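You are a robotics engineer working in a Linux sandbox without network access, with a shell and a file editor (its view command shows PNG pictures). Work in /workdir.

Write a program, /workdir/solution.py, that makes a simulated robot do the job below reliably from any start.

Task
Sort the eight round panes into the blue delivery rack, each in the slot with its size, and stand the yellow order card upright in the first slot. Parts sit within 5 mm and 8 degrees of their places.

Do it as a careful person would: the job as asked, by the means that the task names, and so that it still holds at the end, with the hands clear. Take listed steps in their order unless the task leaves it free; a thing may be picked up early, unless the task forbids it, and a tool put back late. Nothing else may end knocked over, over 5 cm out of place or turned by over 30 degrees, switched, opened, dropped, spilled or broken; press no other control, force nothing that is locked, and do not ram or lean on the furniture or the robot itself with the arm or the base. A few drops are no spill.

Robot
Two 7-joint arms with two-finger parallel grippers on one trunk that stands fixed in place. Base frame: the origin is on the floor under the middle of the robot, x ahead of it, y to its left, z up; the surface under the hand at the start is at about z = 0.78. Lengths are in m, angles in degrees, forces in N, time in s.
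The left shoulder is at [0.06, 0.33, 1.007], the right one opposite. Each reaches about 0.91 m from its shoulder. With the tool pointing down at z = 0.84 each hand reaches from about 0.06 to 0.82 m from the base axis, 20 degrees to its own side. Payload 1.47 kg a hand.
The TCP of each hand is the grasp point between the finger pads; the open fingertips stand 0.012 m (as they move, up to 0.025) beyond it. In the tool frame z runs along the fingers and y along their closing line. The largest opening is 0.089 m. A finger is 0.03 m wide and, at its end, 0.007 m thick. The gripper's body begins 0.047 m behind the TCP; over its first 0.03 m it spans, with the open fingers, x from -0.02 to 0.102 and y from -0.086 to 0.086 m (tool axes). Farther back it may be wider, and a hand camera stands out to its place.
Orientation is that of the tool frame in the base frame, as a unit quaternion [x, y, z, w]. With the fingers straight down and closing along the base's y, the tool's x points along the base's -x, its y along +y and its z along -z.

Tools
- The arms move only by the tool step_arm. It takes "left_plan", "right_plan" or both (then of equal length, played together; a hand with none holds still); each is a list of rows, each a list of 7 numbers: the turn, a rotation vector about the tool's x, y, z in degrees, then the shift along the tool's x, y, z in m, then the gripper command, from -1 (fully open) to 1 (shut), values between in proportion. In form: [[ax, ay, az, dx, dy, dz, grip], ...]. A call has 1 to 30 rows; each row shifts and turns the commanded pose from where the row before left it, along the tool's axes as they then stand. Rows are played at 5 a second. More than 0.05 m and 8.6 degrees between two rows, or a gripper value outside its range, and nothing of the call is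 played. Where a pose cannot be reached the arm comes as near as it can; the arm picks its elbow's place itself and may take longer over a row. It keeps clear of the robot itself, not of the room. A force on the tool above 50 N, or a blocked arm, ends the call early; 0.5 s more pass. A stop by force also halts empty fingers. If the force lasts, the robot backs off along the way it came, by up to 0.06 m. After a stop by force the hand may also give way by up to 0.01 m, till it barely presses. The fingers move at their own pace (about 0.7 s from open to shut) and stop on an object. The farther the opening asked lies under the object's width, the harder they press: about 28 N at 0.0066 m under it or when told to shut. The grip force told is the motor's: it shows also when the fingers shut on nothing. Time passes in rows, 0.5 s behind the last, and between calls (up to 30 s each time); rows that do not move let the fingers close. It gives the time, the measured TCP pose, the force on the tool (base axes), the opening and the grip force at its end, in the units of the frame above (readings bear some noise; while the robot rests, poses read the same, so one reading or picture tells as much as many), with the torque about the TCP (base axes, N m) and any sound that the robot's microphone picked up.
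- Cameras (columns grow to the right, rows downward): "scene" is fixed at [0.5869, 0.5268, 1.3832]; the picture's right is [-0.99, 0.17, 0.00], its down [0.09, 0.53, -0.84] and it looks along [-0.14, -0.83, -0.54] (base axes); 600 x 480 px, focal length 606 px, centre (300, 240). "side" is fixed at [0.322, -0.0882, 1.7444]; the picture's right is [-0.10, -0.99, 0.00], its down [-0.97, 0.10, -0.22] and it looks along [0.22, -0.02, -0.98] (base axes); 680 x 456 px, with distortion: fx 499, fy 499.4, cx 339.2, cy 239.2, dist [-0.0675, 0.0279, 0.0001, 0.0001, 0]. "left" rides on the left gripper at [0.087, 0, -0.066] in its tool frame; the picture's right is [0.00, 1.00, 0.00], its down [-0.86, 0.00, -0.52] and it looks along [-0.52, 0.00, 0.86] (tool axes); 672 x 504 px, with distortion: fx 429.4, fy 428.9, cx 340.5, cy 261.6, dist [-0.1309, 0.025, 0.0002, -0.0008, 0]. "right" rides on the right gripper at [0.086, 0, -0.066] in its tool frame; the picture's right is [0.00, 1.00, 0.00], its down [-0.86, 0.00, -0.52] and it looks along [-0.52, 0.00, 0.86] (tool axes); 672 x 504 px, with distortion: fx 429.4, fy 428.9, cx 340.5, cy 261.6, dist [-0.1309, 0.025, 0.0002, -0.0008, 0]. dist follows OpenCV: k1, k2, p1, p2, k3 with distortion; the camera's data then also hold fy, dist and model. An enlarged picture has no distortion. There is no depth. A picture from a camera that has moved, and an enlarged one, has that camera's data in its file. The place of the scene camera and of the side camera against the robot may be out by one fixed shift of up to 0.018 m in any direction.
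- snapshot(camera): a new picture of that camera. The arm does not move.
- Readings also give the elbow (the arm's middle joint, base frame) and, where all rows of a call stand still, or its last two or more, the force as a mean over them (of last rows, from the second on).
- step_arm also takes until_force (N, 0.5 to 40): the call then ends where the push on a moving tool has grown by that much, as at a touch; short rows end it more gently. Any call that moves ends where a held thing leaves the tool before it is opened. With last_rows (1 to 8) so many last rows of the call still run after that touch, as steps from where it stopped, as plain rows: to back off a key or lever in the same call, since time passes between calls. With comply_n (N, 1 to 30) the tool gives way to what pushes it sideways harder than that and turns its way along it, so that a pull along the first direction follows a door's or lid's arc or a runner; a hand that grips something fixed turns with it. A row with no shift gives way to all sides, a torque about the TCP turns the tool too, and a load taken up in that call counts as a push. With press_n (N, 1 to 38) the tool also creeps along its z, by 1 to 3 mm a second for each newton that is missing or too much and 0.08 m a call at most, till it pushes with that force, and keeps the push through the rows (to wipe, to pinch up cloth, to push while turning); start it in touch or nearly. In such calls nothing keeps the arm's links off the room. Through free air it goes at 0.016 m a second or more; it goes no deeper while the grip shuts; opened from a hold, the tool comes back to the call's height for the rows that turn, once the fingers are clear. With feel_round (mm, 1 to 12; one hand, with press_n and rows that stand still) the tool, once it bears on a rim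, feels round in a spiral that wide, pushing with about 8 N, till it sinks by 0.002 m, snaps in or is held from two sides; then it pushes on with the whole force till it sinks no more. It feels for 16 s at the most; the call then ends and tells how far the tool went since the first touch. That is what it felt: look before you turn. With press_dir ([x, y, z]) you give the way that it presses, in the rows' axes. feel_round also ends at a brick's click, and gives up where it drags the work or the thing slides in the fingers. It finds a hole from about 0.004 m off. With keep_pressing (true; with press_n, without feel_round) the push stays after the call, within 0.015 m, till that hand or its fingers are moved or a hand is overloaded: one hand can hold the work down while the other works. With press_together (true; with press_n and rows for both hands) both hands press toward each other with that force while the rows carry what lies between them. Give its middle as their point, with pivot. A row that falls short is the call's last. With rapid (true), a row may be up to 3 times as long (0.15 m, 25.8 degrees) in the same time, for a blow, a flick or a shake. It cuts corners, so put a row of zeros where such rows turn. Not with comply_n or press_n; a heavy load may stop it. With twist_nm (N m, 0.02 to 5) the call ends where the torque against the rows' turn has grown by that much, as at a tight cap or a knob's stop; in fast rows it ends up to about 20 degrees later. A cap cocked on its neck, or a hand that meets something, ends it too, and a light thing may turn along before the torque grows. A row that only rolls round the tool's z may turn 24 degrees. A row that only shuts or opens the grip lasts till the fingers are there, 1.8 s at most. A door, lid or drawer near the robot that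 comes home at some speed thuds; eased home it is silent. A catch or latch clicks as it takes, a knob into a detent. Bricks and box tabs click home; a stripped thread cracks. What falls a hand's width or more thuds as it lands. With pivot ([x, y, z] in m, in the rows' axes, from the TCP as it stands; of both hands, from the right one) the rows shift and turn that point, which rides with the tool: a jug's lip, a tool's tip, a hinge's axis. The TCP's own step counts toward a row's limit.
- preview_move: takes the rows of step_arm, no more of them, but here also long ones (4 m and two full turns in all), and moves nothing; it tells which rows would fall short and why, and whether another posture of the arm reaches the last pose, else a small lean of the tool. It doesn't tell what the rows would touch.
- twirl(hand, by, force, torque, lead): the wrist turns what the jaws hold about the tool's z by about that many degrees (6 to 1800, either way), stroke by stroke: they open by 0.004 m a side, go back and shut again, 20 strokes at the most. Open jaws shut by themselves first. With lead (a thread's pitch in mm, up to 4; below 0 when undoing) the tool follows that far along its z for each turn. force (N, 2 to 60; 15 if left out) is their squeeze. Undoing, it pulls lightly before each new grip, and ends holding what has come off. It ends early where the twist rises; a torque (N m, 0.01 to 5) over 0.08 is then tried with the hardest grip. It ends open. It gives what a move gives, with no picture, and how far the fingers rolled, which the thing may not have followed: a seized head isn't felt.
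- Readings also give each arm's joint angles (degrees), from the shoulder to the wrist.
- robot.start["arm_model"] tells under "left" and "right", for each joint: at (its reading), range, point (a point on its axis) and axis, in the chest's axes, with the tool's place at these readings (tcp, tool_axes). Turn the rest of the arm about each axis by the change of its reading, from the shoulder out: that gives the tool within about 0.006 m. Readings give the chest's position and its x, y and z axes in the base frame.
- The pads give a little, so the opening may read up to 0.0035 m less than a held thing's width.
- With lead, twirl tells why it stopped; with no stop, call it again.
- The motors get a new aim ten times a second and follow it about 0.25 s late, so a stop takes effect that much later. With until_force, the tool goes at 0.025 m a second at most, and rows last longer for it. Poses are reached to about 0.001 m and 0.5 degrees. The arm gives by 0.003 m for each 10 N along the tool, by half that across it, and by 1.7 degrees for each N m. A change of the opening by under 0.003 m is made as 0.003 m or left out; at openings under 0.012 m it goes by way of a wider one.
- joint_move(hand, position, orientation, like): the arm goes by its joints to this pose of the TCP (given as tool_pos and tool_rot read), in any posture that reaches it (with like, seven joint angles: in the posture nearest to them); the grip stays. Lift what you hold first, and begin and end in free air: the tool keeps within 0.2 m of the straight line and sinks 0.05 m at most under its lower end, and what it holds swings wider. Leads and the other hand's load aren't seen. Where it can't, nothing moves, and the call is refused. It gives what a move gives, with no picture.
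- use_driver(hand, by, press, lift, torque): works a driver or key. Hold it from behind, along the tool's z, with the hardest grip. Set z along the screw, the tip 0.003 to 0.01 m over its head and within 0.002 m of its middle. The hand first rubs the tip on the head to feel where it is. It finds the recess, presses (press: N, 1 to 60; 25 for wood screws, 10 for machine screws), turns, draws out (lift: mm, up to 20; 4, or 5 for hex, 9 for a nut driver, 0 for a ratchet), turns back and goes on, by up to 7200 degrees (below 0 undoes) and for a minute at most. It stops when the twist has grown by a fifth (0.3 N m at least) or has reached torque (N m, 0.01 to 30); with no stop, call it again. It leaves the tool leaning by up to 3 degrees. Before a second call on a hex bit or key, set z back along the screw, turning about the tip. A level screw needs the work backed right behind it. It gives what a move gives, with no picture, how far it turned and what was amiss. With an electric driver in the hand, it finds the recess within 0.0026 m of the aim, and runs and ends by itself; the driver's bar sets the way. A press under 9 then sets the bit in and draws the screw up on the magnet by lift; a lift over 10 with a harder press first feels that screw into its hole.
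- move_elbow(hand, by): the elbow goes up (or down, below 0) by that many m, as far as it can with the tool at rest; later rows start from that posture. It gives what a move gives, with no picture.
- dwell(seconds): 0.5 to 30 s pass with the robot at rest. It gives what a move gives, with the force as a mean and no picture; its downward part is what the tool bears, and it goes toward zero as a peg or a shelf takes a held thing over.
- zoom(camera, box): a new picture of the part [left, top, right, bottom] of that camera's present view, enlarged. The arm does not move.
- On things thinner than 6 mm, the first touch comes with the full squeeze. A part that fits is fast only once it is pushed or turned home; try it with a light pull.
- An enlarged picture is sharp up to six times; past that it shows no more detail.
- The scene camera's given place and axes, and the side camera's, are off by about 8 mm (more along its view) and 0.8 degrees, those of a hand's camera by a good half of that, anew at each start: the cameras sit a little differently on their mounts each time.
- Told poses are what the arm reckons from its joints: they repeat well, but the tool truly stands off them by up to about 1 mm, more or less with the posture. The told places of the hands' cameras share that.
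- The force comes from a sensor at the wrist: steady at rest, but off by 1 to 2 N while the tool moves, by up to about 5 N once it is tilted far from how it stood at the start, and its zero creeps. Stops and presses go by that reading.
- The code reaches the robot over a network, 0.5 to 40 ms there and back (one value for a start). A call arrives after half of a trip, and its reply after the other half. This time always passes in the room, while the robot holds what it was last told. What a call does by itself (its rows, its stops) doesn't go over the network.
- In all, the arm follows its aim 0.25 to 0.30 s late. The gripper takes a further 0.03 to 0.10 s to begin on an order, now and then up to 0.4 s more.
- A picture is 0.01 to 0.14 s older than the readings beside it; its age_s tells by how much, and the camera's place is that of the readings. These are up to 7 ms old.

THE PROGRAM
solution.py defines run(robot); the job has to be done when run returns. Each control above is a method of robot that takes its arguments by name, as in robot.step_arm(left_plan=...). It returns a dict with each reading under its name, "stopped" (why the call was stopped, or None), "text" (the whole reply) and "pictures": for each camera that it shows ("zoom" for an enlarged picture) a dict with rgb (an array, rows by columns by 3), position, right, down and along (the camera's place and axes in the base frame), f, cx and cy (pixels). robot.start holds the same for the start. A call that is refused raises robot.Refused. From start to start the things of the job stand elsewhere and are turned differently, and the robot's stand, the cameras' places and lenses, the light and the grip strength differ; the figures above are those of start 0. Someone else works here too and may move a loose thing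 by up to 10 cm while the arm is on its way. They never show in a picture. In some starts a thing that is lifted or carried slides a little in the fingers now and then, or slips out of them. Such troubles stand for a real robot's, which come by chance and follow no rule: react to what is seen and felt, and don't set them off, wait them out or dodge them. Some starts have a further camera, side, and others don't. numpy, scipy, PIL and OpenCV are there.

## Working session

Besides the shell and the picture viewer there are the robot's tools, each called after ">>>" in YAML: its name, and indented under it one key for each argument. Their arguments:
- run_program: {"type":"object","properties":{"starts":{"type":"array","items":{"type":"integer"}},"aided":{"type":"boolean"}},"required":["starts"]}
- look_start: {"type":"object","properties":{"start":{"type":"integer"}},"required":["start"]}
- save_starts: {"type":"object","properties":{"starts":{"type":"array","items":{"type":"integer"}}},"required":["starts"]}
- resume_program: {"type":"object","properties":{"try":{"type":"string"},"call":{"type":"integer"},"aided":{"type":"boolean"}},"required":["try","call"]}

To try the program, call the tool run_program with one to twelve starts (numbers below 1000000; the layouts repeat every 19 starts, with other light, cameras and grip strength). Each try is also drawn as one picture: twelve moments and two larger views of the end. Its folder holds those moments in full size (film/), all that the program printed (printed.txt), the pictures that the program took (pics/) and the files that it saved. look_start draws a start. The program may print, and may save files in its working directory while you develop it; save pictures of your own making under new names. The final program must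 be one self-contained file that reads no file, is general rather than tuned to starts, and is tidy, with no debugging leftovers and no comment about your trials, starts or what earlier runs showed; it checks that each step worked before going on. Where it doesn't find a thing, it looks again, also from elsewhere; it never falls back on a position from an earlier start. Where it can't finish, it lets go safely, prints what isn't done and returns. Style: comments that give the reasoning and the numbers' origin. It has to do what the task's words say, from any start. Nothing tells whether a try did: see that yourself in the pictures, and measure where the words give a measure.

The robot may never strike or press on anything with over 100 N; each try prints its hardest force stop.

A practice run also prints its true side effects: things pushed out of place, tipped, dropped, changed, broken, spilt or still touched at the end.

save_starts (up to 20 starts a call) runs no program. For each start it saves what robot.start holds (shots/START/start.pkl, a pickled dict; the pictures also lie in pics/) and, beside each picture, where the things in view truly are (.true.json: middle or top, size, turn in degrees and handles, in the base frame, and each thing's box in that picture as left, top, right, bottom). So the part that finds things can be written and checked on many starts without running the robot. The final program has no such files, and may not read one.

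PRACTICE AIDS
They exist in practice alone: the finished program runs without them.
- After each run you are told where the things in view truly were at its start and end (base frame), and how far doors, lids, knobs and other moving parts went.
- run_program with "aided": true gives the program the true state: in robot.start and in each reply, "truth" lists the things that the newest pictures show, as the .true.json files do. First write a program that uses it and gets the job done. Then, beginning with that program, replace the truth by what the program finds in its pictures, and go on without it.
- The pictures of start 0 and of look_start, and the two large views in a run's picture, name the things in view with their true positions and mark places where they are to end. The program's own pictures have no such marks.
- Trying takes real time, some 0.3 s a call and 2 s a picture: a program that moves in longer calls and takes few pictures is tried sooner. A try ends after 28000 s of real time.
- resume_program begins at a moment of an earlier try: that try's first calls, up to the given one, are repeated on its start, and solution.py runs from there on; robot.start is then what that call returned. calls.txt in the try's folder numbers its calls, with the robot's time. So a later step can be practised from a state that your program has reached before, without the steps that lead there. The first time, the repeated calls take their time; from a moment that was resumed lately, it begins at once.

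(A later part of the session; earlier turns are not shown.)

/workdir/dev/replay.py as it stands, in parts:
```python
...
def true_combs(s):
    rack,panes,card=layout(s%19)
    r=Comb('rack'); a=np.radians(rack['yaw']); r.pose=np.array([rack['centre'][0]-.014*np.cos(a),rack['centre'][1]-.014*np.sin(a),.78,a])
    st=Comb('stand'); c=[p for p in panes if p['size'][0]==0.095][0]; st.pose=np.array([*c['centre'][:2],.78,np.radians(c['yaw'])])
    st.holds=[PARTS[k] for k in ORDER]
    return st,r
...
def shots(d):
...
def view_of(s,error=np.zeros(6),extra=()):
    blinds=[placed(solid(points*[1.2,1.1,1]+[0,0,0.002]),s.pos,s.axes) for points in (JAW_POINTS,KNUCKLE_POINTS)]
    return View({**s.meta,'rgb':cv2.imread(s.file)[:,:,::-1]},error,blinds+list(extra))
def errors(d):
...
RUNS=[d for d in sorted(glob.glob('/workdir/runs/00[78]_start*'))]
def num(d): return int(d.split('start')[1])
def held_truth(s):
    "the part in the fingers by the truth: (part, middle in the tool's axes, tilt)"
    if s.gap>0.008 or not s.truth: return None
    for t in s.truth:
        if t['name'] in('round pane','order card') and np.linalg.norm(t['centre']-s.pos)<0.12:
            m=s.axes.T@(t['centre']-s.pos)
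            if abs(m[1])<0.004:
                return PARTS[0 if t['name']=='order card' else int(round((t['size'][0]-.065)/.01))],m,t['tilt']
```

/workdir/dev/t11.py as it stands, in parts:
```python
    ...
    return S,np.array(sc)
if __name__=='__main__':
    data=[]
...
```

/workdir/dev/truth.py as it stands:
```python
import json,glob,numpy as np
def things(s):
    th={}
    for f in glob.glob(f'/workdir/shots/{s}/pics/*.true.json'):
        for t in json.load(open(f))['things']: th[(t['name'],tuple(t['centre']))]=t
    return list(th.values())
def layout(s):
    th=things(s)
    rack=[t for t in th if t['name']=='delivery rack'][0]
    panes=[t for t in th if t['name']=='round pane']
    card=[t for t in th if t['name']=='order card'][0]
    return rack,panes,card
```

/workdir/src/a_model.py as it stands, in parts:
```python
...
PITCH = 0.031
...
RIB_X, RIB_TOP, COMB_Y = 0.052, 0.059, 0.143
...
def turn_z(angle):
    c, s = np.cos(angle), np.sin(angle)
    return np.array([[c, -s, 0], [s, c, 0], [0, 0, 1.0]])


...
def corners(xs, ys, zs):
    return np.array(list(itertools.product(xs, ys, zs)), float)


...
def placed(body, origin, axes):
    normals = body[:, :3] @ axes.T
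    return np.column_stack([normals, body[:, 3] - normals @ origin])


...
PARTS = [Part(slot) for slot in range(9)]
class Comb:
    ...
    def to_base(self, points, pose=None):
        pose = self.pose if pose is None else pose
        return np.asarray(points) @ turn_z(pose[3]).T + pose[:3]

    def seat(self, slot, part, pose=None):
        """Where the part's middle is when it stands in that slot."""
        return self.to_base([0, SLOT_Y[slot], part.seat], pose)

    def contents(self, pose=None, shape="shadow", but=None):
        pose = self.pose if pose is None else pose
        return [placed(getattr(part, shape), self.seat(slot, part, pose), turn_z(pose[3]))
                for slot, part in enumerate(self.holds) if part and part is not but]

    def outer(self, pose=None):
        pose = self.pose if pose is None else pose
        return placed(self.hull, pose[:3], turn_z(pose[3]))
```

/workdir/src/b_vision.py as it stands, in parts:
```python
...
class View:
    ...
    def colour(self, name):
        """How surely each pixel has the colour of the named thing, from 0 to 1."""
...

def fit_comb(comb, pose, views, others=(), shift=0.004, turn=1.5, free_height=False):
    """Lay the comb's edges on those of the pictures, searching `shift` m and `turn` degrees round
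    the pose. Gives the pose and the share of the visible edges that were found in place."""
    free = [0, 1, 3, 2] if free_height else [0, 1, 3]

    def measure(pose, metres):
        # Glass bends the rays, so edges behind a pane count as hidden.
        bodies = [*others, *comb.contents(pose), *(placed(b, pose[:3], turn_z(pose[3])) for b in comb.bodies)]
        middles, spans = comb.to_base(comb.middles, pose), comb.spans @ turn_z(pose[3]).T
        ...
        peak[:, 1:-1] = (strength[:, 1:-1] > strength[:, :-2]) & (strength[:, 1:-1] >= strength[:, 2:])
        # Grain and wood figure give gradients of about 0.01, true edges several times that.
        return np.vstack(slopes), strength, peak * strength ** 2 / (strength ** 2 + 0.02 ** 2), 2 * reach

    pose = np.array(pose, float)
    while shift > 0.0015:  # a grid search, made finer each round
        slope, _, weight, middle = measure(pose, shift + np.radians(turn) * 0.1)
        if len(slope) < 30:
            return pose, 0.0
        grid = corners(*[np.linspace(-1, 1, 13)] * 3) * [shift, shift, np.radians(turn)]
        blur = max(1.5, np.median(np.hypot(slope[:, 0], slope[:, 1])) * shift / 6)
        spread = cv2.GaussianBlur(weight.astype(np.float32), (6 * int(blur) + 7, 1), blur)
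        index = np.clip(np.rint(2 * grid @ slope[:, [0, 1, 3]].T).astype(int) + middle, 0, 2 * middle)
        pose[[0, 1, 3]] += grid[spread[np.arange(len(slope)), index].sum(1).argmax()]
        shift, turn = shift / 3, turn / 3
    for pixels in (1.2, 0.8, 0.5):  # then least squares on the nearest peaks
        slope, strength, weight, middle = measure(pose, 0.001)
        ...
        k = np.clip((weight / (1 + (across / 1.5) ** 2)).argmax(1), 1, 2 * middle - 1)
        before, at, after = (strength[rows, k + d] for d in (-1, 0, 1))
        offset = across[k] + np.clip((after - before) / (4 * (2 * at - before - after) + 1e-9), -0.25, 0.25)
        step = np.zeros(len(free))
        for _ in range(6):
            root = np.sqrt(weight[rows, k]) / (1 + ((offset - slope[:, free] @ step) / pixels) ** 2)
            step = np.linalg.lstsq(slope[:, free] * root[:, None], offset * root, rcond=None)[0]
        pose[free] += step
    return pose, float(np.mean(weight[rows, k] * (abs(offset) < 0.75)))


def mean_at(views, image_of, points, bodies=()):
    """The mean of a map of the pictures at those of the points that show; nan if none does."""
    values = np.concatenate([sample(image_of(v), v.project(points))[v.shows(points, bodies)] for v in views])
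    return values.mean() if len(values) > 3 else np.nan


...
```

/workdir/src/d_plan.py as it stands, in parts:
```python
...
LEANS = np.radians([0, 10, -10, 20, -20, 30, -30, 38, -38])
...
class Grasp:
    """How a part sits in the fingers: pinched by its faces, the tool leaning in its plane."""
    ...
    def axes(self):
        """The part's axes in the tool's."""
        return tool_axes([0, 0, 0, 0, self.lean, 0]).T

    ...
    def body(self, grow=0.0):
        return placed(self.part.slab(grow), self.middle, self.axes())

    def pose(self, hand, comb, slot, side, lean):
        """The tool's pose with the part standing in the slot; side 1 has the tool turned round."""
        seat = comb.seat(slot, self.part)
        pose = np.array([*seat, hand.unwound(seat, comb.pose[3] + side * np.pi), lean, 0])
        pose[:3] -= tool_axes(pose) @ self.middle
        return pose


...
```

View /workdir/v/a.png

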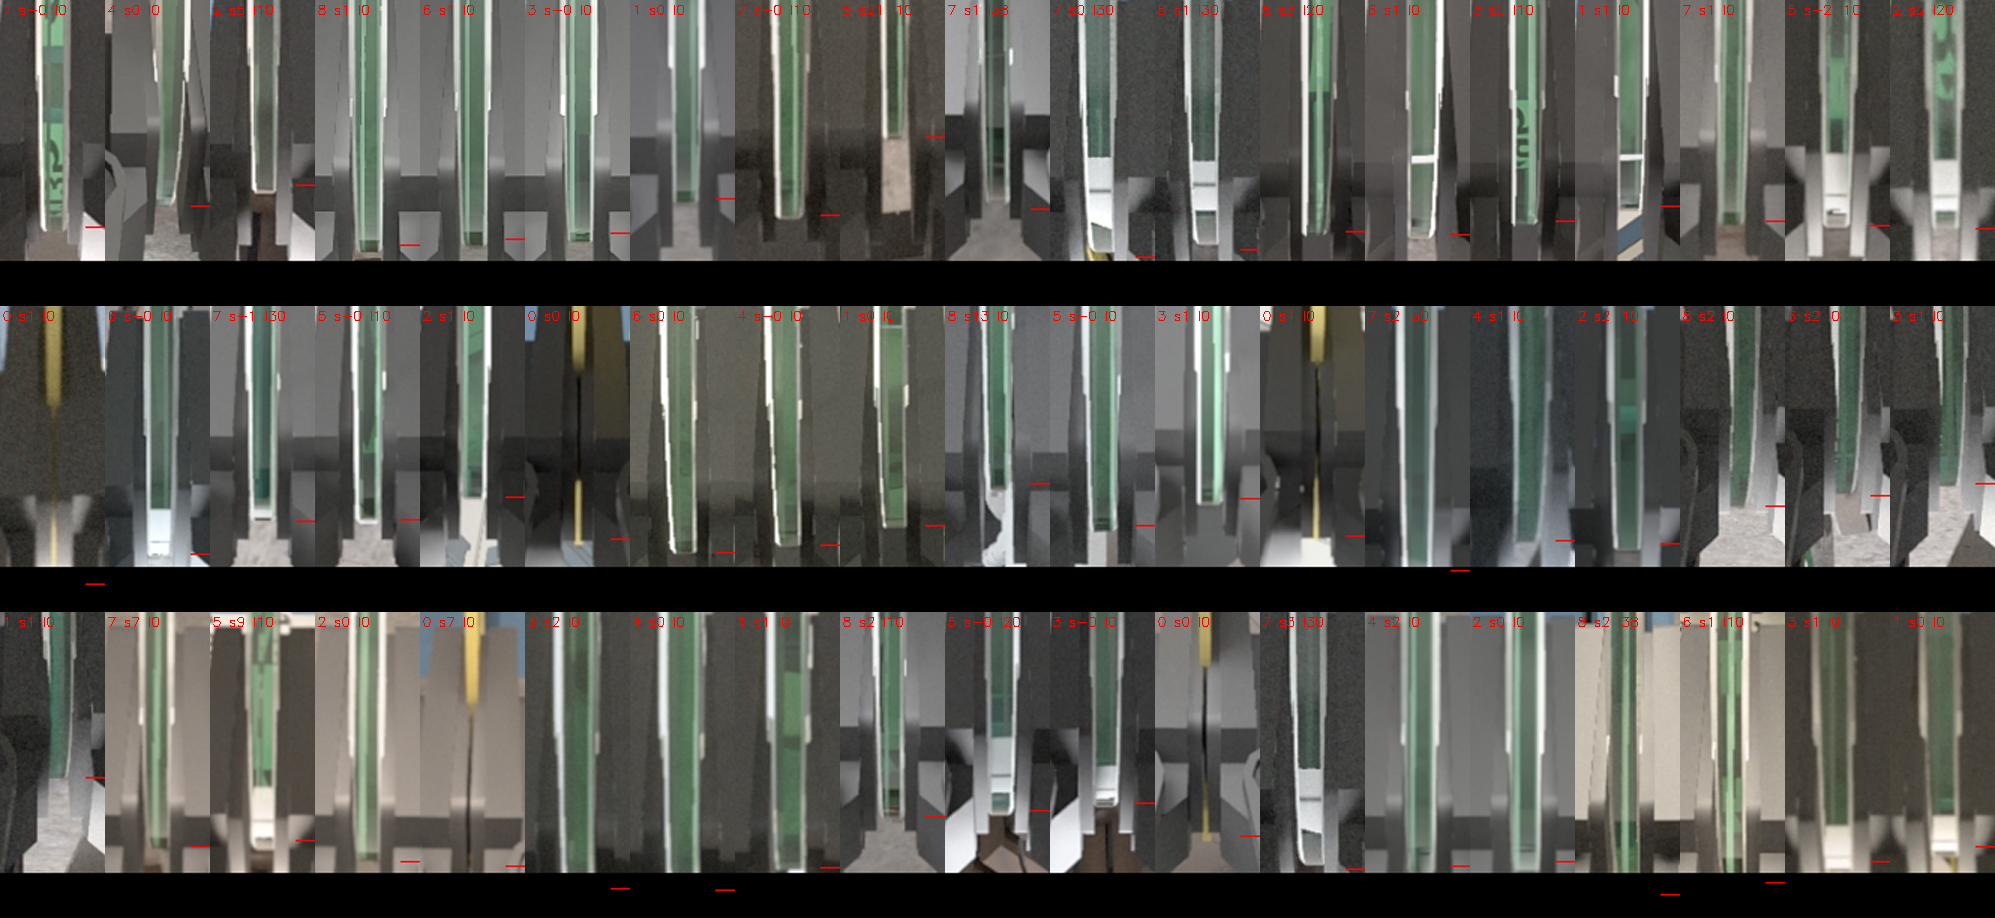

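```bash
cd /workdir/dev; cat > t13.py <<'E'
from replay import *
st=pickle.load(open('/workdir/shots/0/start.pkl','rb'))
for h in('left','right'):
    print(h,[ (np.round(r,0).tolist()) for r in st['arm_model'][h]['range']])
for d in ('/workdir/runs/008_start11','/workdir/runs/008_start7'):
    L=pickle.load(open(d+'/log.pkl','rb')); print(d)
    for n,name,k,r,p in L[:75]:
        if name=='snapshot' or 'left_tool_pos' not in r: continue
        h=k.get('hand') or ('left' if 'left_plan' in k else 'right')
        q=np.array(r[h+'_joint angles']); 
        print(n,name[:5],h[0],len(k.get(h+'_plan',[])),np.round(r[h+'_tool_pos'],2),q.round(0),np.round(r[h+'_elbow'],2),round(r['t']), 'HELD' if r[h+'_finger_gap']<.007 else '')
E
python t13.py | cut -c1-170
```

```text
left [[-175.0, 175.0], [-116.0, 118.0], [-175.0, 175.0], [-3.0, 181.0], [-175.0, 175.0], [-95.0, 178.0], [-175.0, 175.0]]
right [[-175.0, 175.0], [-116.0, 118.0], [-175.0, 175.0], [-3.0, 181.0], [-175.0, 175.0], [-95.0, 178.0], [-175.0, 175.0]]
/workdir/runs/008_start11
1 step_ r 2 [ 0.38 -0.11  1.1 ] [  57.  -18.  -18.  113.   -6.   85. -140.] [ 0.05 -0.38  1.3 ] 1 
2 step_ l 19 [0.24 0.6  1.13] [ 28. -56. -43. 113. -37. 109. -72.] [-0.12  0.46  1.2 ] 5 
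3 joint l 0 [0.24 0.6  1.13] [ -53.  -28.   -2.  117.   -1.   92. -114.] [0.   0.26 1.29] 8 
4 step_ l 1 [0.24 0.6  1.13] [ -53.  -28.   -2.  116.   -1.   92. -114.] [0.   0.26 1.29] 9 
5 step_ r 19 [ 0.24 -0.6   1.13] [  8. -43. -39. 115. -26. 100. -85.] [-0.1  -0.39  1.25] 14 
6 joint r 0 [ 0.24 -0.6   1.13] [ -53.  -28.   -2.  116.   -1.   92. -114.] [ 0.   -0.26  1.29] 16 
7 step_ r 1 [ 0.24 -0.6   1.13] [ -53.  -28.   -2.  116.   -1.   92. -114.] [ 0.   -0.26  1.29] 17 
8 step_ l 16 [0.47 0.13 1.12] [ -17.    2.   39.   90.    8.   94. -118.] [0.12 0.31 1.3 ] 21 
10 step_ l 9 [0.53 0.08 1.13] [-19.   2.  35.  95.  29.  76. -79.] [0.12 0.32 1.3 ] 23 
12 step_ l 10 [0.56 0.2  1.13] [-25.  -8.  28. 106.  28.  67. -37.] [0.07 0.31 1.3 ] 26 
14 step_ l 12 [0.55 0.07 1.13] [-13.  21.  65.  77. -39.  93.  89.] [0.2  0.31 1.27] 29 
16 step_ l 8 [0.51 0.08 1.11] [  1.  35.  55.  54. -28. 117. 129.] [0.25 0.28 1.23] 31 
18 step_ l 8 [0.41 0.08 1.1 ] [-26. -22.  55. 108.   9.  81. 151.] [0.   0.26 1.29] 33 
20 step_ l 17 [0.24 0.6  1.13] [-43. -29. -10. 116.  -5.  92. 120.] [-0.02  0.27  1.29] 38 
21 step_ r 16 [ 0.47 -0.13  1.12] [ -17.    1.   38.   90.    8.   94. -118.] [ 0.11 -0.31  1.3 ] 42 
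23 step_ r 9 [ 0.53 -0.09  1.13] [-18.   2.  34.  94.  28.  76. -79.] [ 0.12 -0.32  1.3 ] 44 
25 step_ r 10 [ 0.56 -0.2   1.13] [-30.  -9.  32. 106.  29.  67. -38.] [ 0.07 -0.31  1.3 ] 47 
27 step_ r 12 [ 0.55 -0.06  1.13] [-12.  22.  65.  77. -40.  93.  89.] [ 0.2  -0.31  1.27] 50 
29 step_ r 8 [ 0.52 -0.08  1.11] [  2.  34.  52.  53. -26. 117. 129.] [ 0.25 -0.28  1.23] 52 
31 step_ r 8 [ 0.41 -0.08  1.1 ] [-25. -21.  54. 108.   9.  81. 151.] [ 0.01 -0.26  1.29] 54 
33 step_ r 17 [ 0.24 -0.6   1.13] [-42. -29. -10. 116.  -5.  92. 120.] [-0.02 -0.27  1.29] 60 
34 step_ l 30 [0.43 0.27 1.12] [ 22. -25. -12. 118.  -2.  80. -26.] [-0.01  0.37  1.29] 67 
35 step_ l 10 [0.49 0.17 1.11] [ 34.  -5. -17.  99.   8.  85. -84.] [0.09 0.33 1.3 ] 70 
37 step_ l 7 [0.49 0.17 1.  ] [ 33.  -4. -17. 118.  10.  66. -88.] [0.09 0.33 1.3 ] 72 
39 step_ l 2 [0.49 0.17 1.  ] [ 33.  -4. -17. 117.  10.  66. -87.] [0.09 0.33 1.3 ] 73 
40 step_ l 11 [0.49 0.17 0.94] [ 33.  -1. -16. 123.  11.  57. -89.] [0.1  0.32 1.3 ] 76 
41 step_ l 1 [0.49 0.17 0.94] [ 33.  -1. -16. 123.  11.  57. -89.] [0.1  0.32 1.3 ] 77 HELD
42 step_ l 11 [0.49 0.17 1.  ] [ 32.  -4. -16. 117.  10.  66. -88.] [0.09 0.33 1.3 ] 79 HELD
43 step_ l 6 [0.49 0.17 1.11] [ 32.  -5. -15.  99.   8.  85. -84.] [0.09 0.33 1.3 ] 81 HELD
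44 step_ l 9 [0.57 0.   1.11] [ 38.  26. -14.  60.  15.  89. -58.] [0.21 0.23 1.25] 84 HELD
46 step_ l 8 [ 0.61 -0.02  1.  ] [ 38.  32. -12.  70.  15.  73. -60.] [0.22 0.22 1.23] 86 HELD
48 step_ l 2 [ 0.61 -0.02  0.99] [ 38.  32. -12.  70.  16.  73. -60.] [0.22 0.22 1.23] 87 HELD
49 step_ l 2 [ 0.61 -0.02  1.  ] [ 38.  32. -12.  70.  15.  73. -60.] [0.22 0.22 1.23] 88 HELD
50 step_ l 12 [ 0.61 -0.02  0.94] [ 40.  33. -14.  78.  17.  65. -62.] [0.22 0.21 1.22] 91 HELD
51 step_ l 1 [ 0.61 -0.02  0.94] [ 40.  33. -14.  78.  17.  65. -62.] [0.22 0.21 1.22] 92 
52 step_ l 10 [0.58 0.   1.11] [ 37.  26. -13.  60.  14.  89. -58.] [0.21 0.23 1.25] 95 
53 step_ l 25 [0.55 0.15 1.1 ] [ 52.  12. -36.  82.   7.  88.  96.] [0.15 0.27 1.29] 100 
55 step_ l 7 [0.55 0.15 0.99] [ 55.  12. -38. 102.   8.  69.  95.] [0.14 0.27 1.28] 102 
57 step_ l 2 [0.55 0.15 0.99] [ 56.  11. -38. 103.   7.  68.  96.] [0.14 0.27 1.29] 103 
58 step_ l 11 [0.55 0.15 0.93] [ 54.  14. -37. 108.  10.  61.  94.] [0.15 0.26 1.28] 106 
59 step_ l 1 [0.55 0.15 0.93] [ 54.  14. -37. 108.  10.  61.  94.] [0.15 0.26 1.28] 107 HELD
60 step_ l 11 [0.55 0.15 0.99] [ 54.  11. -37. 102.   8.  69.  96.] [0.14 0.27 1.29] 110 HELD
61 step_ l 6 [0.55 0.15 1.1 ] [ 52.  11. -37.  83.   6.  88.  96.] [0.14 0.27 1.29] 112 HELD
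62 step_ l 8 [ 0.55 -0.01  1.1 ] [ 55.  31. -34.  56.  18.  97. 123.] [0.19 0.19 1.23] 114 HELD
64 step_ l 8 [ 0.58 -0.03  0.99] [ 55.  38. -32.  65.  19.  82. 122.] [0.21 0.17 1.21] 116 HELD
66 step_ l 2 [ 0.58 -0.04  0.99] [ 55.  38. -32.  65.  19.  82. 122.] [0.21 0.17 1.21] 117 HELD
67 step_ l 2 [ 0.58 -0.04  0.99] [ 55.  38. -32.  66.  19.  81. 122.] [0.21 0.17 1.21] 118 HELD
68 step_ l 12 [ 0.58 -0.04  0.93] [ 57.  39. -33.  73.  22.  74. 120.] [0.2  0.16 1.21] 121 HELD
69 step_ l 1 [ 0.58 -0.04  0.93] [ 57.  39. -33.  73.  21.  74. 120.] [0.2  0.16 1.21] 122 
70 step_ l 10 [ 0.55 -0.01  1.1 ] [ 54.  31. -34.  56.  17.  97. 123.] [0.19 0.19 1.24] 125 
71 step_ l 21 [0.24 0.6  1.13] [ 27. -54. -43. 113. -36. 109. 156.] [-0.11  0.46  1.21] 130 
72 step_ r 23 [0.42 0.13 1.09] [ 16.  35.  61.  63. -30.  97. 167.] [ 0.23 -0.23  1.23] 135 
74 step_ r 7 [0.43 0.17 0.98] [ 17.  43.  59.  73. -36.  83. 172.] [ 0.26 -0.22  1.2 ] 137 
/workdir/runs/008_start7
1 step_ l 2 [0.38 0.09 1.1 ] [  50.  -15.  -11.  111.   -3.   84. -141.] [0.05 0.36 1.3 ] 1 
2 step_ r 19 [ 0.24 -0.6   1.13] [ 22. -51. -43. 114. -33. 106. -76.] [-0.12 -0.44  1.22] 5 
3 joint r 0 [ 0.24 -0.6   1.13] [ -53.  -28.   -2.  116.   -1.   92. -113.] [ 0.   -0.26  1.29] 8 
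4 step_ r 1 [ 0.24 -0.6   1.13] [ -53.  -28.   -2.  116.   -1.   92. -113.] [ 0.   -0.26  1.29] 9 
5 step_ l 19 [0.24 0.6  1.13] [  2. -40. -37. 115. -23.  98. -89.] [-0.09  0.37  1.26] 13 
6 joint l 0 [0.24 0.6  1.13] [ -53.  -28.   -2.  116.   -1.   92. -114.] [0.   0.26 1.29] 15 
7 step_ l 1 [0.24 0.6  1.13] [ -53.  -28.   -2.  116.   -1.   92. -114.] [0.   0.26 1.29] 16 
8 step_ l 16 [0.47 0.13 1.12] [ -17.    2.   39.   90.    8.   94. -118.] [0.12 0.31 1.3 ] 20 
10 step_ l 9 [0.53 0.09 1.13] [-19.   2.  35.  95.  29.  76. -79.] [0.12 0.32 1.3 ] 22 
12 step_ l 10 [0.56 0.2  1.13] [-25.  -8.  28. 106.  28.  67. -38.] [0.07 0.31 1.3 ] 25 
14 step_ l 12 [0.55 0.06 1.13] [-11.  22.  65.  76. -40.  94.  89.] [0.2  0.31 1.27] 28 
16 step_ l 8 [0.52 0.08 1.11] [  1.  35.  55.  53. -28. 117. 130.] [0.25 0.29 1.23] 30 
18 step_ l 8 [0.41 0.08 1.1 ] [-25. -22.  54. 108.   9.  80. 151.] [0.01 0.26 1.29] 32 
20 step_ l 17 [0.24 0.6  1.13] [-42. -29. -10. 116.  -5.  92. 120.] [-0.02  0.27  1.29] 37 
21 step_ r 16 [ 0.47 -0.13  1.12] [ -17.    0.   38.   90.    9.   94. -118.] [ 0.11 -0.31  1.3 ] 41 
23 step_ r 9 [ 0.53 -0.08  1.13] [-18.   2.  34.  94.  28.  76. -78.] [ 0.12 -0.32  1.3 ] 44 
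25 step_ r 10 [ 0.56 -0.2   1.13] [-29.  -9.  32. 106.  29.  67. -38.] [ 0.07 -0.31  1.3 ] 46 
27 step_ r 12 [ 0.55 -0.06  1.13] [-12.  22.  65.  77. -39.  93.  89.] [ 0.2  -0.31  1.27] 49 
29 step_ r 8 [ 0.52 -0.08  1.11] [  0.  35.  54.  54. -27. 117. 129.] [ 0.25 -0.28  1.23] 51 
31 step_ r 8 [ 0.41 -0.08  1.1 ] [-26. -22.  54. 108.   9.  81. 151.] [ 0.   -0.26  1.29] 53 
33 step_ r 10 [ 0.57 -0.06  1.11] [ -4.  33.  57.  60. -28. 100. 111.] [ 0.25 -0.3   1.24] 58 
35 step_ r 7 [ 0.6  -0.04  1.  ] [ -6.  40.  55.  71. -32.  84. 113.] [ 0.27 -0.31  1.21] 60 
37 step_ r 2 [ 0.6  -0.04  1.  ] [ -6.  40.  55.  71. -32.  84. 113.] [ 0.28 -0.31  1.21] 61 
38 step_ r 11 [ 0.6  -0.04  0.94] [ -8.  42.  55.  78. -34.  77. 114.] [ 0.28 -0.32  1.2 ] 63 
39 step_ r 1 [ 0.6  -0.04  0.94] [ -8.  42.  55.  78. -34.  77. 115.] [ 0.28 -0.32  1.2 ] 64 HELD
40 step_ r 11 [ 0.6  -0.04  1.  ] [ -6.  40.  55.  71. -32.  84. 113.] [ 0.28 -0.31  1.21] 67 HELD
41 step_ r 8 [ 0.57 -0.06  1.11] [ -5.  33.  57.  60. -27.  99. 110.] [ 0.25 -0.3   1.24] 69 HELD
42 step_ r 25 [ 0.44 -0.3   1.11] [-79.  57. 128. 107. -45. 109. -49.] [ 0.14 -0.55  1.2 ] 75 HELD
44 step_ r 8 [ 0.44 -0.3   1.  ] [-83.  66. 120. 125. -54.  98. -45.] [ 0.14 -0.58  1.15] 77 HELD
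46 step_ r 2 [ 0.44 -0.3   1.  ] [-83.  66. 119. 124. -53.  98. -45.] [ 0.14 -0.58  1.15] 78 HELD
47 step_ r 2 [ 0.44 -0.3   1.  ] [-83.  66. 119. 124. -53.  98. -46.] [ 0.14 -0.58  1.15] 79 HELD
48 step_ r 12 [ 0.44 -0.3   0.94] [-84.  68. 114. 131. -58.  92. -44.] [ 0.13 -0.59  1.13] 82 HELD
49 step_ r 1 [ 0.44 -0.3   0.94] [-84.  68. 114. 131. -58.  92. -44.] [ 0.13 -0.59  1.14] 83 
50 step_ r 8 [ 0.44 -0.3   1.11] [-80.  56. 127. 106. -44. 109. -49.] [ 0.14 -0.54  1.2 ] 85 
51 step_ r 12 [ 0.24 -0.6   1.13] [-127.   75.  142.  110.  -50.  129.  -31.] [-0.08 -0.57  1.13] 89 
52 step_ l 30 [0.59 0.1  1.1 ] [ 11.   0.  11. 104.   6.  51. -14.] [0.11 0.31 1.3 ] 95 
53 step_ l 6 [0.65 0.01 1.1 ] [ 10.  22.  16.  78.  17.  60. -50.] [0.21 0.29 1.26] 97 
55 step_ l 7 [0.65 0.02 0.98] [  9.  24.  17.  93.  20.  44. -56.] [0.22 0.29 1.25] 99 
57 step_ l 2 [0.65 0.02 0.98] [  9.  24.  17.  93.  20.  44. -57.] [0.22 0.29 1.25] 100 
58 step_ l 11 [0.65 0.01 0.92] [  8.  28.  18.  97.  22.  36. -60.] [0.24 0.29 1.24] 103 
59 step_ l 1 [0.65 0.01 0.92] [  9.  28.  18.  97.  22.  36. -60.] [0.24 0.29 1.24] 104 HELD
60 step_ l 11 [0.65 0.02 0.98] [  9.  25.  17.  92.  20.  44. -56.] [0.22 0.29 1.25] 106 HELD
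61 step_ l 6 [0.65 0.02 1.1 ] [  9.  22.  17.  77.  16.  61. -50.] [0.21 0.29 1.26] 108 HELD
62 step_ l 15 [ 0.47 -0.27  1.1 ] [ 38.  35.  23.  60.   2.  60. -31.] [0.21 0.19 1.22] 112 HELD
64 step_ l 8 [ 0.47 -0.27  0.98] [ 37.  35.  21.  79.   5.  42. -35.] [0.22 0.19 1.22] 114 HELD
66 step_ l 2 [ 0.47 -0.27  0.98] [ 36.  35.  22.  79.   5.  42. -36.] [0.22 0.19 1.22] 115 HELD
67 step_ l 2 [ 0.47 -0.27  0.98] [ 37.  35.  21.  79.   5.  42. -35.] [0.22 0.19 1.22] 116 HELD
68 step_ l 12 [ 0.47 -0.27  0.93] [ 36.  38.  22.  84.   5.  35. -37.] [0.23 0.18 1.21] 119 HELD
69 step_ l 1 [ 0.47 -0.27  0.93] [ 36.  38.  22.  83.   5.  36. -37.] [0.23 0.18 1.21] 120 
70 step_ l 8 [ 0.47 -0.27  1.1 ] [ 38.  34.  21.  61.   3.  60. -31.] [0.21 0.19 1.22] 122 
71 step_ l 27 [0.24 0.6  1.13] [ -7. -36. -32. 116. -18.  95.  -8.] [-0.08  0.34  1.27] 128 
72 step_ r 19 [ 0.55 -0.06  1.09] [-120.  -21.  139.   75.   13.   89.   89.] [ 0.16 -0.23  1.27] 133 
74 step_ r 7 [ 0.54 -0.06  0.98] [-116.  -21.  138.   94.   14.   71.   87.] [ 0.15 -0.22  1.27] 135 
```

```bash
cd /workdir/dev; cat > t14.py <<'E'
from replay import *
import re
src=open('/workdir/src/b_vision.py').read()
f=src[src.index('def fit_comb'):src.index('def mean_at')].replace("return pose, float(np.mean(weight[rows, k] * (abs(offset) < 0.75)))",
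"""found = weight[rows, k] * (abs(offset) < 0.75)
    x, y = abs(slope[:, :2] @ turn_z(pose[3])[:2, :2]).T
    return pose, (found.mean(), found[x > y].mean(), found[x <= y].mean(), (x > y).sum(), (x <= y).sum())""").replace("return pose, 0.0","return pose,(0,0,0,0,0)")
exec(f)
def state(d,s,S):
    "combs with contents by the truth of the log up to this shot"
    cs=true_combs(num(d)); th={}
    for q in S:
        if q.n>s.n: break
        for t in q.truth or []: th[t['name'],max(t.get('size',[0]))]=t
    for c in cs: c.holds=[None]*9
    for (n,_),t in th.items():
        if n in('round pane','order card'):
            p=PARTS[0 if n=='order card' else int(round((t['size'][0]-.065)/.01))]
            for c in cs:
                for k in range(9):
                    if np.linalg.norm(c.seat(k,p)-t['centre'])<.006: c.holds[k]=p
    return cs
def colours(comb,pose,v,others):
    own=[comb.outer(pose)]
    def share(xs,ys,z,b): return mean_at([v],lambda v:v.colour(comb.name),comb.to_base(corners(xs,ys,[z]),pose),b)
    ribs=[share(np.linspace(-.045,.045,9),(y-.002,y+.002),RIB_TOP,others) for y in np.linspace(-4.35,4.35,10)*PITCH]
    ends=[share(np.linspace(-.045,.045,9),(y-.002,y+.002),RIB_TOP,others+own) for y in (-5.5*PITCH,5.5*PITCH)]
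    return ribs,ends
if __name__=='__main__':
    rng=np.random.default_rng(int(sys.argv[1])); out=[]
    for d in RUNS[int(sys.argv[1])::2]:
        e=errors(d); S=shots(d)
        for s in S[12:]:
            cs=state(d,s,S); h=held_truth(s); extra=[]
            if h:
                g=min((Grasp(h[0],l) for l in LEANS),key=lambda g:abs(g.lean-np.arcsin(s.axes[2,0]))); extra=[placed(g.body(.003),s.pos,s.axes)]
            c,o=cs[::-1] if h else cs
            v=view_of(s,e[s.hand],extra); others=[o.outer(),*o.contents()]
            for kind in (0,1,2):
                p=c.pose.copy()
                if kind==0: p[[0,1,3]]+=rng.normal(size=3)*[.001,.001,.004]
                else:
                    a=rng.uniform(0,2*np.pi); r=rng.uniform(.01,.1); dx,dy=r*np.cos(a),r*np.sin(a)
                    if kind==2: dy=np.round(dy/PITCH)*PITCH
                    p[:3]+=turn_z(p[3])@[dx,dy,0]
                q,Q=fit_comb(c,p,[v],others); err=turn_z(q[3]).T@(q-c.pose)[:3]*1000
                out.append((d[-11:],s.n,c.name,kind,s.pos[2],err,Q,*colours(c,q,v,others)))
    pickle.dump(out,open(f'/tmp/loc{sys.argv[1]}.pkl','wb'))
E
export OMP_NUM_THREADS=1 OPENBLAS_NUM_THREADS=1; time (python t14.py 0 2>/dev/null & python t14.py 1 2>/dev/null; wait)
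cat > t15.py <<'E'
import pickle,numpy as np,warnings; warnings.simplefilter('ignore')
np.set_printoptions(precision=2,suppress=True,linewidth=220)
D=pickle.load(open('/tmp/loc0.pkl','rb'))+pickle.load(open('/tmp/loc1.pkl','rb'))
for name in('stand','rack'):
  for kind in(0,1,2):
    R=[r for r in D if r[2]==name and r[3]==kind and (kind==0 or np.linalg.norm(r[5])>6)]
    F=np.array([[*r[6],np.nanmin(r[7]),np.nanmax(r[8]+[0])] for r in R])
    print(name,kind,len(R))
    for p in((0,1,5,50) if kind==0 else (50,90,95,99,100)): print('   ',p,np.nanpercentile(F,p,axis=0), np.nanpercentile(F[:,-1],100-p))
E
python t15.py
```

```text
stand 0 294
    0 [0. 0. 0. 0. 0. 0. 0.] 0.3386596739292145
    1 [0. 0. 0. 0. 0. 0. 0.] 0.18074573919177025
    5 [ 0.41  0.45  0.32 38.6  62.6   0.    0.  ] 0.0391227263957262
    50 [  0.62   0.63   0.63 153.5  185.     0.14   0.  ] 0.0
stand 1 294
    50 [  0.21   0.13   0.23 132.5  172.5    0.     0.01] 0.012938835192471743
    90 [  0.36   0.33   0.44 188.7  331.7    0.18   0.55] 0.0
    95 [  0.43   0.47   0.51 205.   363.     0.28   0.72] 0.0
    99 [  0.55   0.62   0.63 222.07 400.35   0.53   0.95] 0.0
    100 [  0.63   0.7    0.76 228.   412.     0.61   1.  ] 0.0
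stand 2 284
    50 [  0.28   0.14   0.36 135.   174.5    0.     0.06] 0.05620477348566055
    90 [  0.43   0.32   0.54 194.7  327.     0.2    0.71] 0.0
    95 [  0.47   0.47   0.59 206.7  360.95   0.33   0.86] 0.0
    99 [  0.55   0.59   0.68 225.34 395.17   0.49   1.  ] 0.0
    100 [  0.58   0.62   0.7  228.   415.     0.73   1.  ] 0.0
rack 0 288
    0 [0. 0. 0. 0. 0. 0. 0.] 7.958003698149696e-05
    1 [ 0.46  0.29  0.38 15.61 61.61  0.    0.  ] 0.0
    5 [ 0.54  0.43  0.54 54.7  70.35  0.    0.  ] 0.0
    50 [  0.67   0.61   0.71  93.   217.     0.13   0.  ] 0.0
rack 1 287
    50 [  0.24   0.18   0.23 114.   205.     0.     0.  ] 0.0
    90 [  0.42   0.42   0.48 181.4  327.     0.37   0.84] 0.0
    95 [  0.47   0.49   0.57 199.4  356.7    0.55   0.89] 0.0
    99 [  0.56   0.6    0.69 227.42 385.7    0.89   1.  ] 0.0
    100 [  0.58   0.73   0.74 245.   412.     1.     1.  ] 0.0
rack 2 282
    50 [  0.32   0.18   0.37 112.5  209.5    0.     0.  ] 0.0
    90 [  0.49   0.4    0.58 188.   319.8    0.34   0.78] 0.0
    95 [  0.54   0.52   0.62 201.95 357.5    0.56   0.89] 0.0
    99 [  0.61   0.63   0.76 225.38 389.     0.88   1.  ] 0.0
    100 [  0.65   0.65   0.84 245.   397.     1.     1.  ] 0.0
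real	0m42.179s
user	1m20.801s
sys	0m0.837s
```

```bash
cd /workdir/dev; cat > t16.py <<'E'
from replay import *
for d in RUNS[6:9]:
    L=pickle.load(open(d+'/log.pkl','rb'))
    for n,name,k,r,p in L:
        if 'until_force' in k and r['stopped']:
            h='left' if 'left_plan' in k else 'right'
            print(d[-8:],n,r[h+'_finger_gap'],r[h+'_ft_force'],r['stopped'][:300])
print(r['text'])
E
python t16.py | tail -50; tail -5 /workdir/runs/008_start4/calls.txt
```

```text
_start10 51 0.0049 [0.3, -0.1, -2.3] stopped in row 12 (left hand): the force on the tool changed by as much as was asked; the commanded pose now lies on the row's line, as far along as the tool got
_start10 69 0.0049 [0.2, 0.0, -1.9] stopped in row 12 (left hand): the force on the tool changed by as much as was asked; the commanded pose now lies on the row's line, as far along as the tool got
_start10 88 0.0049 [0.4, 0.5, -0.4] stopped in row 13 (right hand): the force on the tool changed by as much as was asked; the commanded pose now lies on the row's line, as far along as the tool got
_start10 107 0.0049 [0.2, 0.2, -0.1] stopped in row 12 (left hand): the force on the tool changed by as much as was asked; the commanded pose now lies on the row's line, as far along as the tool got
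_start10 126 0.0049 [0.1, 0.3, 0.0] stopped in row 13 (right hand): the force on the tool changed by as much as was asked; the commanded pose now lies on the row's line, as far along as the tool got
_start10 144 0.0053 [0.8, 1.1, -0.3] stopped in row 13 (right hand): the force on the tool changed by as much as was asked; the commanded pose now lies on the row's line, as far along as the tool got
_start10 162 0.0053 [0.6, 0.6, 0.0] stopped in row 13 (right hand): the force on the tool changed by as much as was asked; the commanded pose now lies on the row's line, as far along as the tool got
_start10 180 0.0053 [0.4, 0.4, -0.2] stopped in row 13 (right hand): the force on the tool changed by as much as was asked; the commanded pose now lies on the row's line, as far along as the tool got
_start10 198 0.0015 [1.1, -0.1, -0.6] stopped in row 9 (right hand): the force on the tool changed by as much as was asked; the commanded pose now lies on the row's line, as far along as the tool got
_start11 50 0.0047 [-0.1, -0.1, -1.9] stopped in row 12 (left hand): the force on the tool changed by as much as was asked; the commanded pose now lies on the row's line, as far along as the tool got
_start11 68 0.0047 [0.6, 0.2, -2.0] stopped in row 12 (left hand): the force on the tool changed by as much as was asked; the commanded pose now lies on the row's line, as far along as the tool got
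_start11 87 0.0047 [0.6, -0.5, 0.0] stopped in row 13 (right hand): the force on the tool changed by as much as was asked; the commanded pose now lies on the row's line, as far along as the tool got
_start12 49 0.0052 [0.4, -0.4, -0.5] stopped in row 12 (right hand): the force on the tool changed by as much as was asked; the commanded pose now lies on the row's line, as far along as the tool got
_start12 68 0.0048 [-1.6, -0.1, 1.8] stopped in row 12 (left hand): the force on the tool changed by as much as was asked; the commanded pose now lies on the row's line, as far along as the tool got
_start12 87 0.0048 [0.7, 0.2, -1.0] stopped in row 12 (right hand): the force on the tool changed by as much as was asked; the commanded pose now lies on the row's line, as far along as the tool got
_start12 106 0.0048 [-0.6, 0.0, 0.7] stopped in row 12 (left hand): the force on the tool changed by as much as was asked; the commanded pose now lies on the row's line, as far along as the tool got
_start12 124 0.0052 [0.2, 0.0, 0.2] stopped in row 13 (left hand): the force on the tool changed by as much as was asked; the commanded pose now lies on the row's line, as far along as the tool got
_start12 142 0.0052 [0.0, -0.3, 0.3] stopped in row 13 (left hand): the force on the tool changed by as much as was asked; the commanded pose now lies on the row's line, as far along as the tool got
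_start12 160 0.0048 [1.0, 0.2, -0.2] stopped in row 13 (left hand): the force on the tool changed by as much as was asked; the commanded pose now lies on the row's line, as far along as the tool got
_start12 178 0.0048 [0.9, 0.1, -0.3] stopped in row 13 (left hand): the force on the tool changed by as much as was asked; the commanded pose now lies on the row's line, as far along as the tool got
_start12 196 0.0015 [0.2, 0.2, 0.3] stopped in row 10 (left hand): the force on the tool changed by as much as was asked; the commanded pose now lies on the row's line, as far along as the tool got
t: 336.1
left_tool_pos: [0.2388, 0.5992, 1.1305]
left_tool_rot: [0.875, -0.485, -0.001, -0.001]
left_ft_force: [0.5, 0.0, -0.4]
left_ft_torque: [0.0, 0.08, -0.01]
left_finger_gap: 0.0189
left_grasp_force: 0.1
left_joint angles: [-116.0, 81.9, 146.9, 108.0, -54.3, 138.3, -45.2]
left_elbow: [-0.0391, 0.598, 1.092]
right_tool_pos: [0.2398, -0.599, 1.1299]
right_tool_rot: [0.872, -0.49, -0.001, 0.001]
right_ft_force: [0.2, -0.4, 0.4]
right_ft_torque: [0.07, 0.01, 0.01]
right_finger_gap: 0.0189
right_grasp_force: 0.1
right_joint angles: [-84.3, -30.7, 19.3, 116.6, 9.5, 92.6, -8.3]
right_elbow: [0.0672, -0.2221, 1.2841]
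left joints allow a turn about the tool's z of: [120.0, -260.0]
chest position: [0.0001, 0.0001, 1.0068]
chest axes: [[1.0, 0.0001, 0.0], [-0.0001, 1.0, 0.0], [0.0, 0.0, 1.0]]
191 347.1 s step_arm
192 349.8 s step_arm
193 350.7 s step_arm
194 352.9 s step_arm
195 356.6 s step_arm
```

```bash
cd /workdir/dev; cat > t17.py <<'E'
import pickle,numpy as np,warnings; warnings.simplefilter('ignore')
np.set_printoptions(precision=2,suppress=True,linewidth=220)
D=pickle.load(open('/tmp/loc0.pkl','rb'))+pickle.load(open('/tmp/loc1.pkl','rb'))
for r in D:
    if r[3]==0 and (not min(r[6][:3])>0.36): print(r[0],r[1],r[2],round(r[4],2),r[5],np.array(r[6]))
E
python t17.py
cat > t18.py <<'E'
from replay import *
for d in RUNS[3:9]:
    S=shots(d)
    for h in('left','right'):
        o=[]
        for s in [s for s in S if s.hand==h][:14]:
            logs=np.log(cv2.imread(s.file)[::4,::4,::-1].astype(np.float32)+6); r,g,b=np.moveaxis(logs,-1,0)
            o.append((np.median(g),np.median(r-b)))
        o=np.array(o); print(d[-7:],h[0],o[:,0],o[:,1])
E
python t18.py
```

```text
/007_start3 137 stand 1.13 [-0.85  0.21  0.  ] [0 0 0 0 0]
/007_start7 141 stand 0.95 [0.47 0.13 0.  ] [  0.41   0.54   0.32 186.   277.  ]
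/007_start7 164 stand 0.94 [ 0.15 -0.91  0.  ] [  0.38   0.53   0.3  148.   266.  ]
/007_start7 172 rack 0.94 [-1.29 -0.28  0.  ] [0 0 0 0 0]
/007_start7 173 stand 1.13 [0.69 0.76 0.  ] [0 0 0 0 0]
008_start10 76 stand 0.98 [ 0.14 -0.41  0.  ] [  0.44   0.53   0.32 182.   140.  ]
008_start10 141 rack 0.95 [2.14 0.21 0.  ] [  0.61   0.29   0.72  58.   179.  ]
008_start10 148 stand 1.05 [ 2.1  -0.07  0.  ] [  0.51   0.34   0.59 152.   335.  ]
008_start17 158 rack 0.94 [-3.57 -0.3   0.  ] [  0.58   0.27   0.75  72.   134.  ]
008_start17 195 rack 0.91 [-0.75  2.89  0.  ] [ 0.34  0.5   0.2  59.   65.  ]
/008_start5 152 rack 0.94 [ 2.71 -0.34  0.  ] [  0.56   0.32   0.67  58.   131.  ]
/008_start5 161 stand 0.93 [-0.1   1.17  0.  ] [  0.38   0.46   0.33 150.   223.  ]
/008_start7 131 stand 0.95 [ 0.5  -0.29  0.  ] [  0.37   0.58   0.23 186.   275.  ]
/008_start7 149 stand 0.94 [ 0.74 -0.52  0.  ] [  0.38   0.54   0.29 148.   268.  ]
/008_start7 167 stand 0.93 [0.4  0.78 0.  ] [  0.4    0.5    0.35 146.   243.  ]
/007_start2 119 stand 0.96 [-0.22  0.19  0.  ] [  0.38   0.43   0.32 145.   132.  ]
/007_start2 181 stand 0.93 [-0.13  0.12  0.  ] [  0.37   0.46   0.31 154.   237.  ]
/007_start6 108 stand 1.13 [0.07 0.61 0.  ] [0 0 0 0 0]
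/007_start6 109 rack 0.96 [-0.83  0.44  0.  ] [0 0 0 0 0]
008_start11 104 stand 1.13 [ 2.42 -0.48  0.  ] [0 0 0 0 0]
008_start11 105 rack 1.08 [3.58 1.02 0.  ] [  0.63   0.36   0.73 104.   279.  ]
/008_start4 162 stand 0.93 [-1.15 -0.33  0.  ] [  0.38   0.5    0.3  149.   252.  ]
/008_start6 132 stand 0.95 [1.03 1.19 0.  ] [  0.41   0.6    0.27 193.   274.  ]
/008_start6 150 stand 0.94 [1.1  0.34 0.  ] [  0.44   0.59   0.34 158.   267.  ]
/008_start9 133 stand 0.95 [-0.81  0.22  0.  ] [  0.43   0.62   0.28 198.   242.  ]
/008_start9 151 stand 0.94 [-0.93  0.17  0.  ] [  0.42   0.61   0.29 161.   256.  ]
/008_start9 169 stand 0.93 [-0.83  1.28  0.  ] [  0.38   0.49   0.31 152.   224.  ]
_start6 l [4.75 4.6  4.69 4.6  4.49 4.7  4.77 4.81 4.88] [0.09 0.05 0.09 0.06 0.03 0.07 0.09 0.1  0.1 ]
_start6 r [4.67 4.71 4.63 4.61 4.44 4.71 4.69 4.8  4.6  4.63 4.91 5.08 4.7  4.63] [0.08 0.07 0.07 0.08 0.05 0.08 0.08 0.11 0.07 0.05 0.12 0.13 0.07 0.06]
_start7 l [5.16 4.93 5.09 5.02 4.77 4.99 4.93 4.84 4.77 4.74 4.98 4.9  4.71 4.71] [0.04 0.04 0.04 0.04 0.03 0.05 0.04 0.05 0.04 0.04 0.04 0.05 0.04 0.03]
_start7 r [4.63 4.84 4.6  4.56 4.54 4.94 4.75 4.7  4.68 4.66 4.61 4.44 4.71 4.64] [0.08 0.07 0.07 0.07 0.07 0.08 0.07 0.08 0.09 0.09 0.08 0.08 0.09 0.06]
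_start8 l [5.01 4.74 5.   4.87 4.89 5.11] [0.08 0.06 0.07 0.07 0.07 0.08]
_start8 r [4.74 4.81 4.72 4.86 4.53 5.02 4.87 4.92 4.68 4.7  5.11 5.13 4.74 4.76] [0.14 0.13 0.13 0.12 0.12 0.13 0.13 0.14 0.14 0.13 0.13 0.13 0.14 0.13]
start10 l [5.   4.84 4.94 4.91 4.65 4.94 5.14 4.81 4.61 4.7  5.1  4.95 4.64 4.67] [0.13 0.13 0.13 0.13 0.12 0.14 0.13 0.15 0.11 0.1  0.14 0.14 0.11 0.09]
start10 r [4.84 4.95 4.76 4.84 4.8  4.91 4.87 4.7  4.75 4.8  4.85 4.81 4.77 4.76] [0.12 0.11 0.11 0.11 0.1  0.11 0.12 0.13 0.1  0.07 0.11 0.13 0.1  0.05]
start11 l [4.87 4.61 4.71 4.68 4.62 4.74 4.77 4.8  4.7  4.64 4.77 4.58 4.63 4.73] [0.08 0.08 0.08 0.08 0.07 0.09 0.08 0.09 0.08 0.08 0.08 0.08 0.08 0.06]
start11 r [4.84 4.8  4.77 4.8  4.73 4.88 4.88 4.72 4.83 4.76 4.7 ] [-0.01 -0.02 -0.01 -0.02 -0.03 -0.02 -0.03 -0.01 -0.03 -0.04  0.02]
start12 l [4.84 4.74 4.89 4.87 4.84 5.04 5.14 5.18 4.88 4.78 5.05 4.98 4.78 4.85] [0.07 0.04 0.06 0.06 0.06 0.06 0.06 0.07 0.07 0.06 0.06 0.07 0.06 0.04]
start12 r [4.9  4.93 4.74 4.78 4.74 4.86 4.99 5.05 4.75 4.76 4.69 4.77 4.7  4.8 ] [0.07 0.06 0.07 0.07 0.05 0.07 0.07 0.07 0.07 0.07 0.06 0.08 0.07 0.05]
```

```bash
cd /workdir/dev; cat > t17.py <<'E'
import pickle,numpy as np,warnings; warnings.simplefilter('ignore')
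np.set_printoptions(precision=2,suppress=True,linewidth=220)
D=pickle.load(open('/tmp/loc0.pkl','rb'))+pickle.load(open('/tmp/loc1.pkl','rb'))
for r in D:
    if r[3]==0 and r[0].endswith('start4'): print(r[0],r[1],r[2],round(r[4],2),np.array(r[7]),np.array(r[8]))
E
python t17.py; cd ../runs/008_start4/pics; python - <<'E'
import cv2,numpy as np,glob
f=sorted(glob.glob('*_right.png'))[7:][8:24]
cv2.imwrite('/workdir/v/a.png',np.vstack([np.hstack([cv2.resize(cv2.imread(x),None,fx=.7,fy=.7) for x in f[k*4:k*4+4]]) for k in range(4)]))
E
```

```text
/008_start4 34 stand 1.11 [0.41 0.62 0.75 0.31 0.89 0.93 0.81 0.93 0.55 0.57] [0. 0.]
/008_start4 36 stand 1.0 [0.35 0.58 0.45 0.64 0.67 0.91 0.76 0.69 0.72 0.2 ] [0.   0.04]
/008_start4 43 rack 1.11 [ 1.  1.  1.  1.  1.  1.  1.  1.  1. nan] [0. 0.]
/008_start4 45 rack 1.0 [nan nan  1.  1.  1.  1.  1.  1.  1. nan] [nan  0.]
/008_start4 52 stand 1.1 [0.44 0.54 0.41 0.6  0.36 0.96 0.78 0.84 0.85 0.39] [0. 0.]
/008_start4 54 stand 0.99 [ nan 0.37 0.35 0.78 0.4  0.99 0.88 0.89 0.88 0.29] [ nan 0.01]
/008_start4 61 rack 1.11 [ 1.  1.  1.  1.  1.  1.  1.  1. nan  0.] [0. 0.]
/008_start4 63 rack 0.99 [nan  1.  1.  1.  1.  1.  1.  1. nan  0.] [nan  0.]
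/008_start4 70 stand 1.09 [0.6  0.24 1.   0.98 0.92 0.99 0.96 0.4  1.   0.58] [0.   0.02]
/008_start4 72 stand 0.98 [0.21 0.32 0.54 0.45 0.54 0.29 0.74 0.19 0.61 0.43] [ 0. nan]
/008_start4 79 rack 1.09 [1.   1.   1.   1.   1.   1.   1.   1.   0.07 0.09] [0. 0.]
/008_start4 81 rack 0.98 [1.   1.   1.   1.   1.   1.   1.    nan 0.01 0.25] [nan  0.]
/008_start4 88 stand 1.08 [0.14 0.88 0.58 1.   0.31 1.   0.96 1.   1.   1.  ] [nan  0.]
/008_start4 90 stand 0.97 [ nan  nan  nan 0.5  0.81 1.   0.35 1.   1.   1.  ] [nan  0.]
/008_start4 97 rack 1.08 [1.   1.   1.   1.   1.    nan 1.   0.58 0.4  0.42] [0. 0.]
/008_start4 99 rack 0.97 [1.   1.   1.   1.   1.   1.   1.   0.04 0.46 0.18] [nan  0.]
/008_start4 106 stand 1.08 [0.91 0.9  0.85 0.87 0.96 0.26 0.95 0.41 0.89 0.9 ] [0. 0.]
/008_start4 108 stand 0.96 [0.68 0.42 0.33 0.17 0.51 0.22 0.58 0.16  nan  nan] [ 0. nan]
/008_start4 115 rack 1.08 [1.   1.   1.   1.   1.   1.   0.4  0.16 0.64 0.14] [0. 0.]
/008_start4 117 rack 0.96 [1.   1.   1.   1.   1.   1.   0.06 0.49 0.31 0.22] [0. 0.]
/008_start4 124 stand 1.06 [0.38 0.98 0.86 0.99 0.92 0.99 0.94 0.46 1.   1.  ] [0. 0.]
/008_start4 126 stand 0.95 [0.21 0.62 0.32 0.17 0.23 0.13 0.39 0.18 0.15 0.34] [0. 0.]
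/008_start4 133 rack 1.07 [1.   1.   1.   1.   1.   0.74 0.13 0.68 0.46 0.1 ] [0. 0.]
/008_start4 135 rack 0.95 [1.   1.   1.   1.   1.   0.23 0.43 0.49 0.54 0.  ] [ 0. nan]
/008_start4 142 stand 1.06 [0.62 0.99 0.53 1.   0.97 1.   0.91 0.96 0.99 1.  ] [0.02 0.02]
/008_start4 144 stand 0.94 [ nan 0.79 0.26 0.49 0.52 0.26 0.36 0.32 0.14 0.3 ] [nan  0.]
/008_start4 151 rack 1.05 [1.   1.   1.   1.   0.98 0.23 0.66 0.85 0.54 0.26] [0. 0.]
/008_start4 153 rack 0.94 [1.   1.   1.   1.   0.34 0.4  0.66 0.42 0.11  nan] [ 0. nan]
/008_start4 160 stand 1.04 [0.57 0.9  0.77 0.7  0.9  0.76 0.95 0.94 0.82 0.82] [0. 0.]
/008_start4 162 stand 0.93 [0.2  0.3  0.29 0.08 0.16 0.14 0.48 0.31  nan  nan] [ 0. nan]
/008_start4 169 rack 1.05 [1.   1.   1.   1.   0.3  0.43 0.97 0.55 0.54 0.1 ] [ 0. nan]
/008_start4 171 rack 0.93 [1.   1.   1.   0.73 0.46 0.83 0.36  nan  nan  nan] [ 0. nan]
/008_start4 178 stand 1.03 [0.81 0.6  0.53 0.42 0.73 0.49 0.89 0.75 0.56  nan] [ 0. nan]
/008_start4 180 stand 0.91 [0.53 0.23 0.28 0.09 0.37 0.22  nan  nan  nan  nan] [ 0. nan]
/008_start4 187 rack 1.03 [1.   1.   1.   0.73 0.43 0.9  0.51 0.54 0.51  nan] [ 0. nan]
/008_start4 189 rack 0.91 [1.   1.   1.   0.59 0.89 0.61  nan  nan  nan  nan] [ 0. nan]
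```

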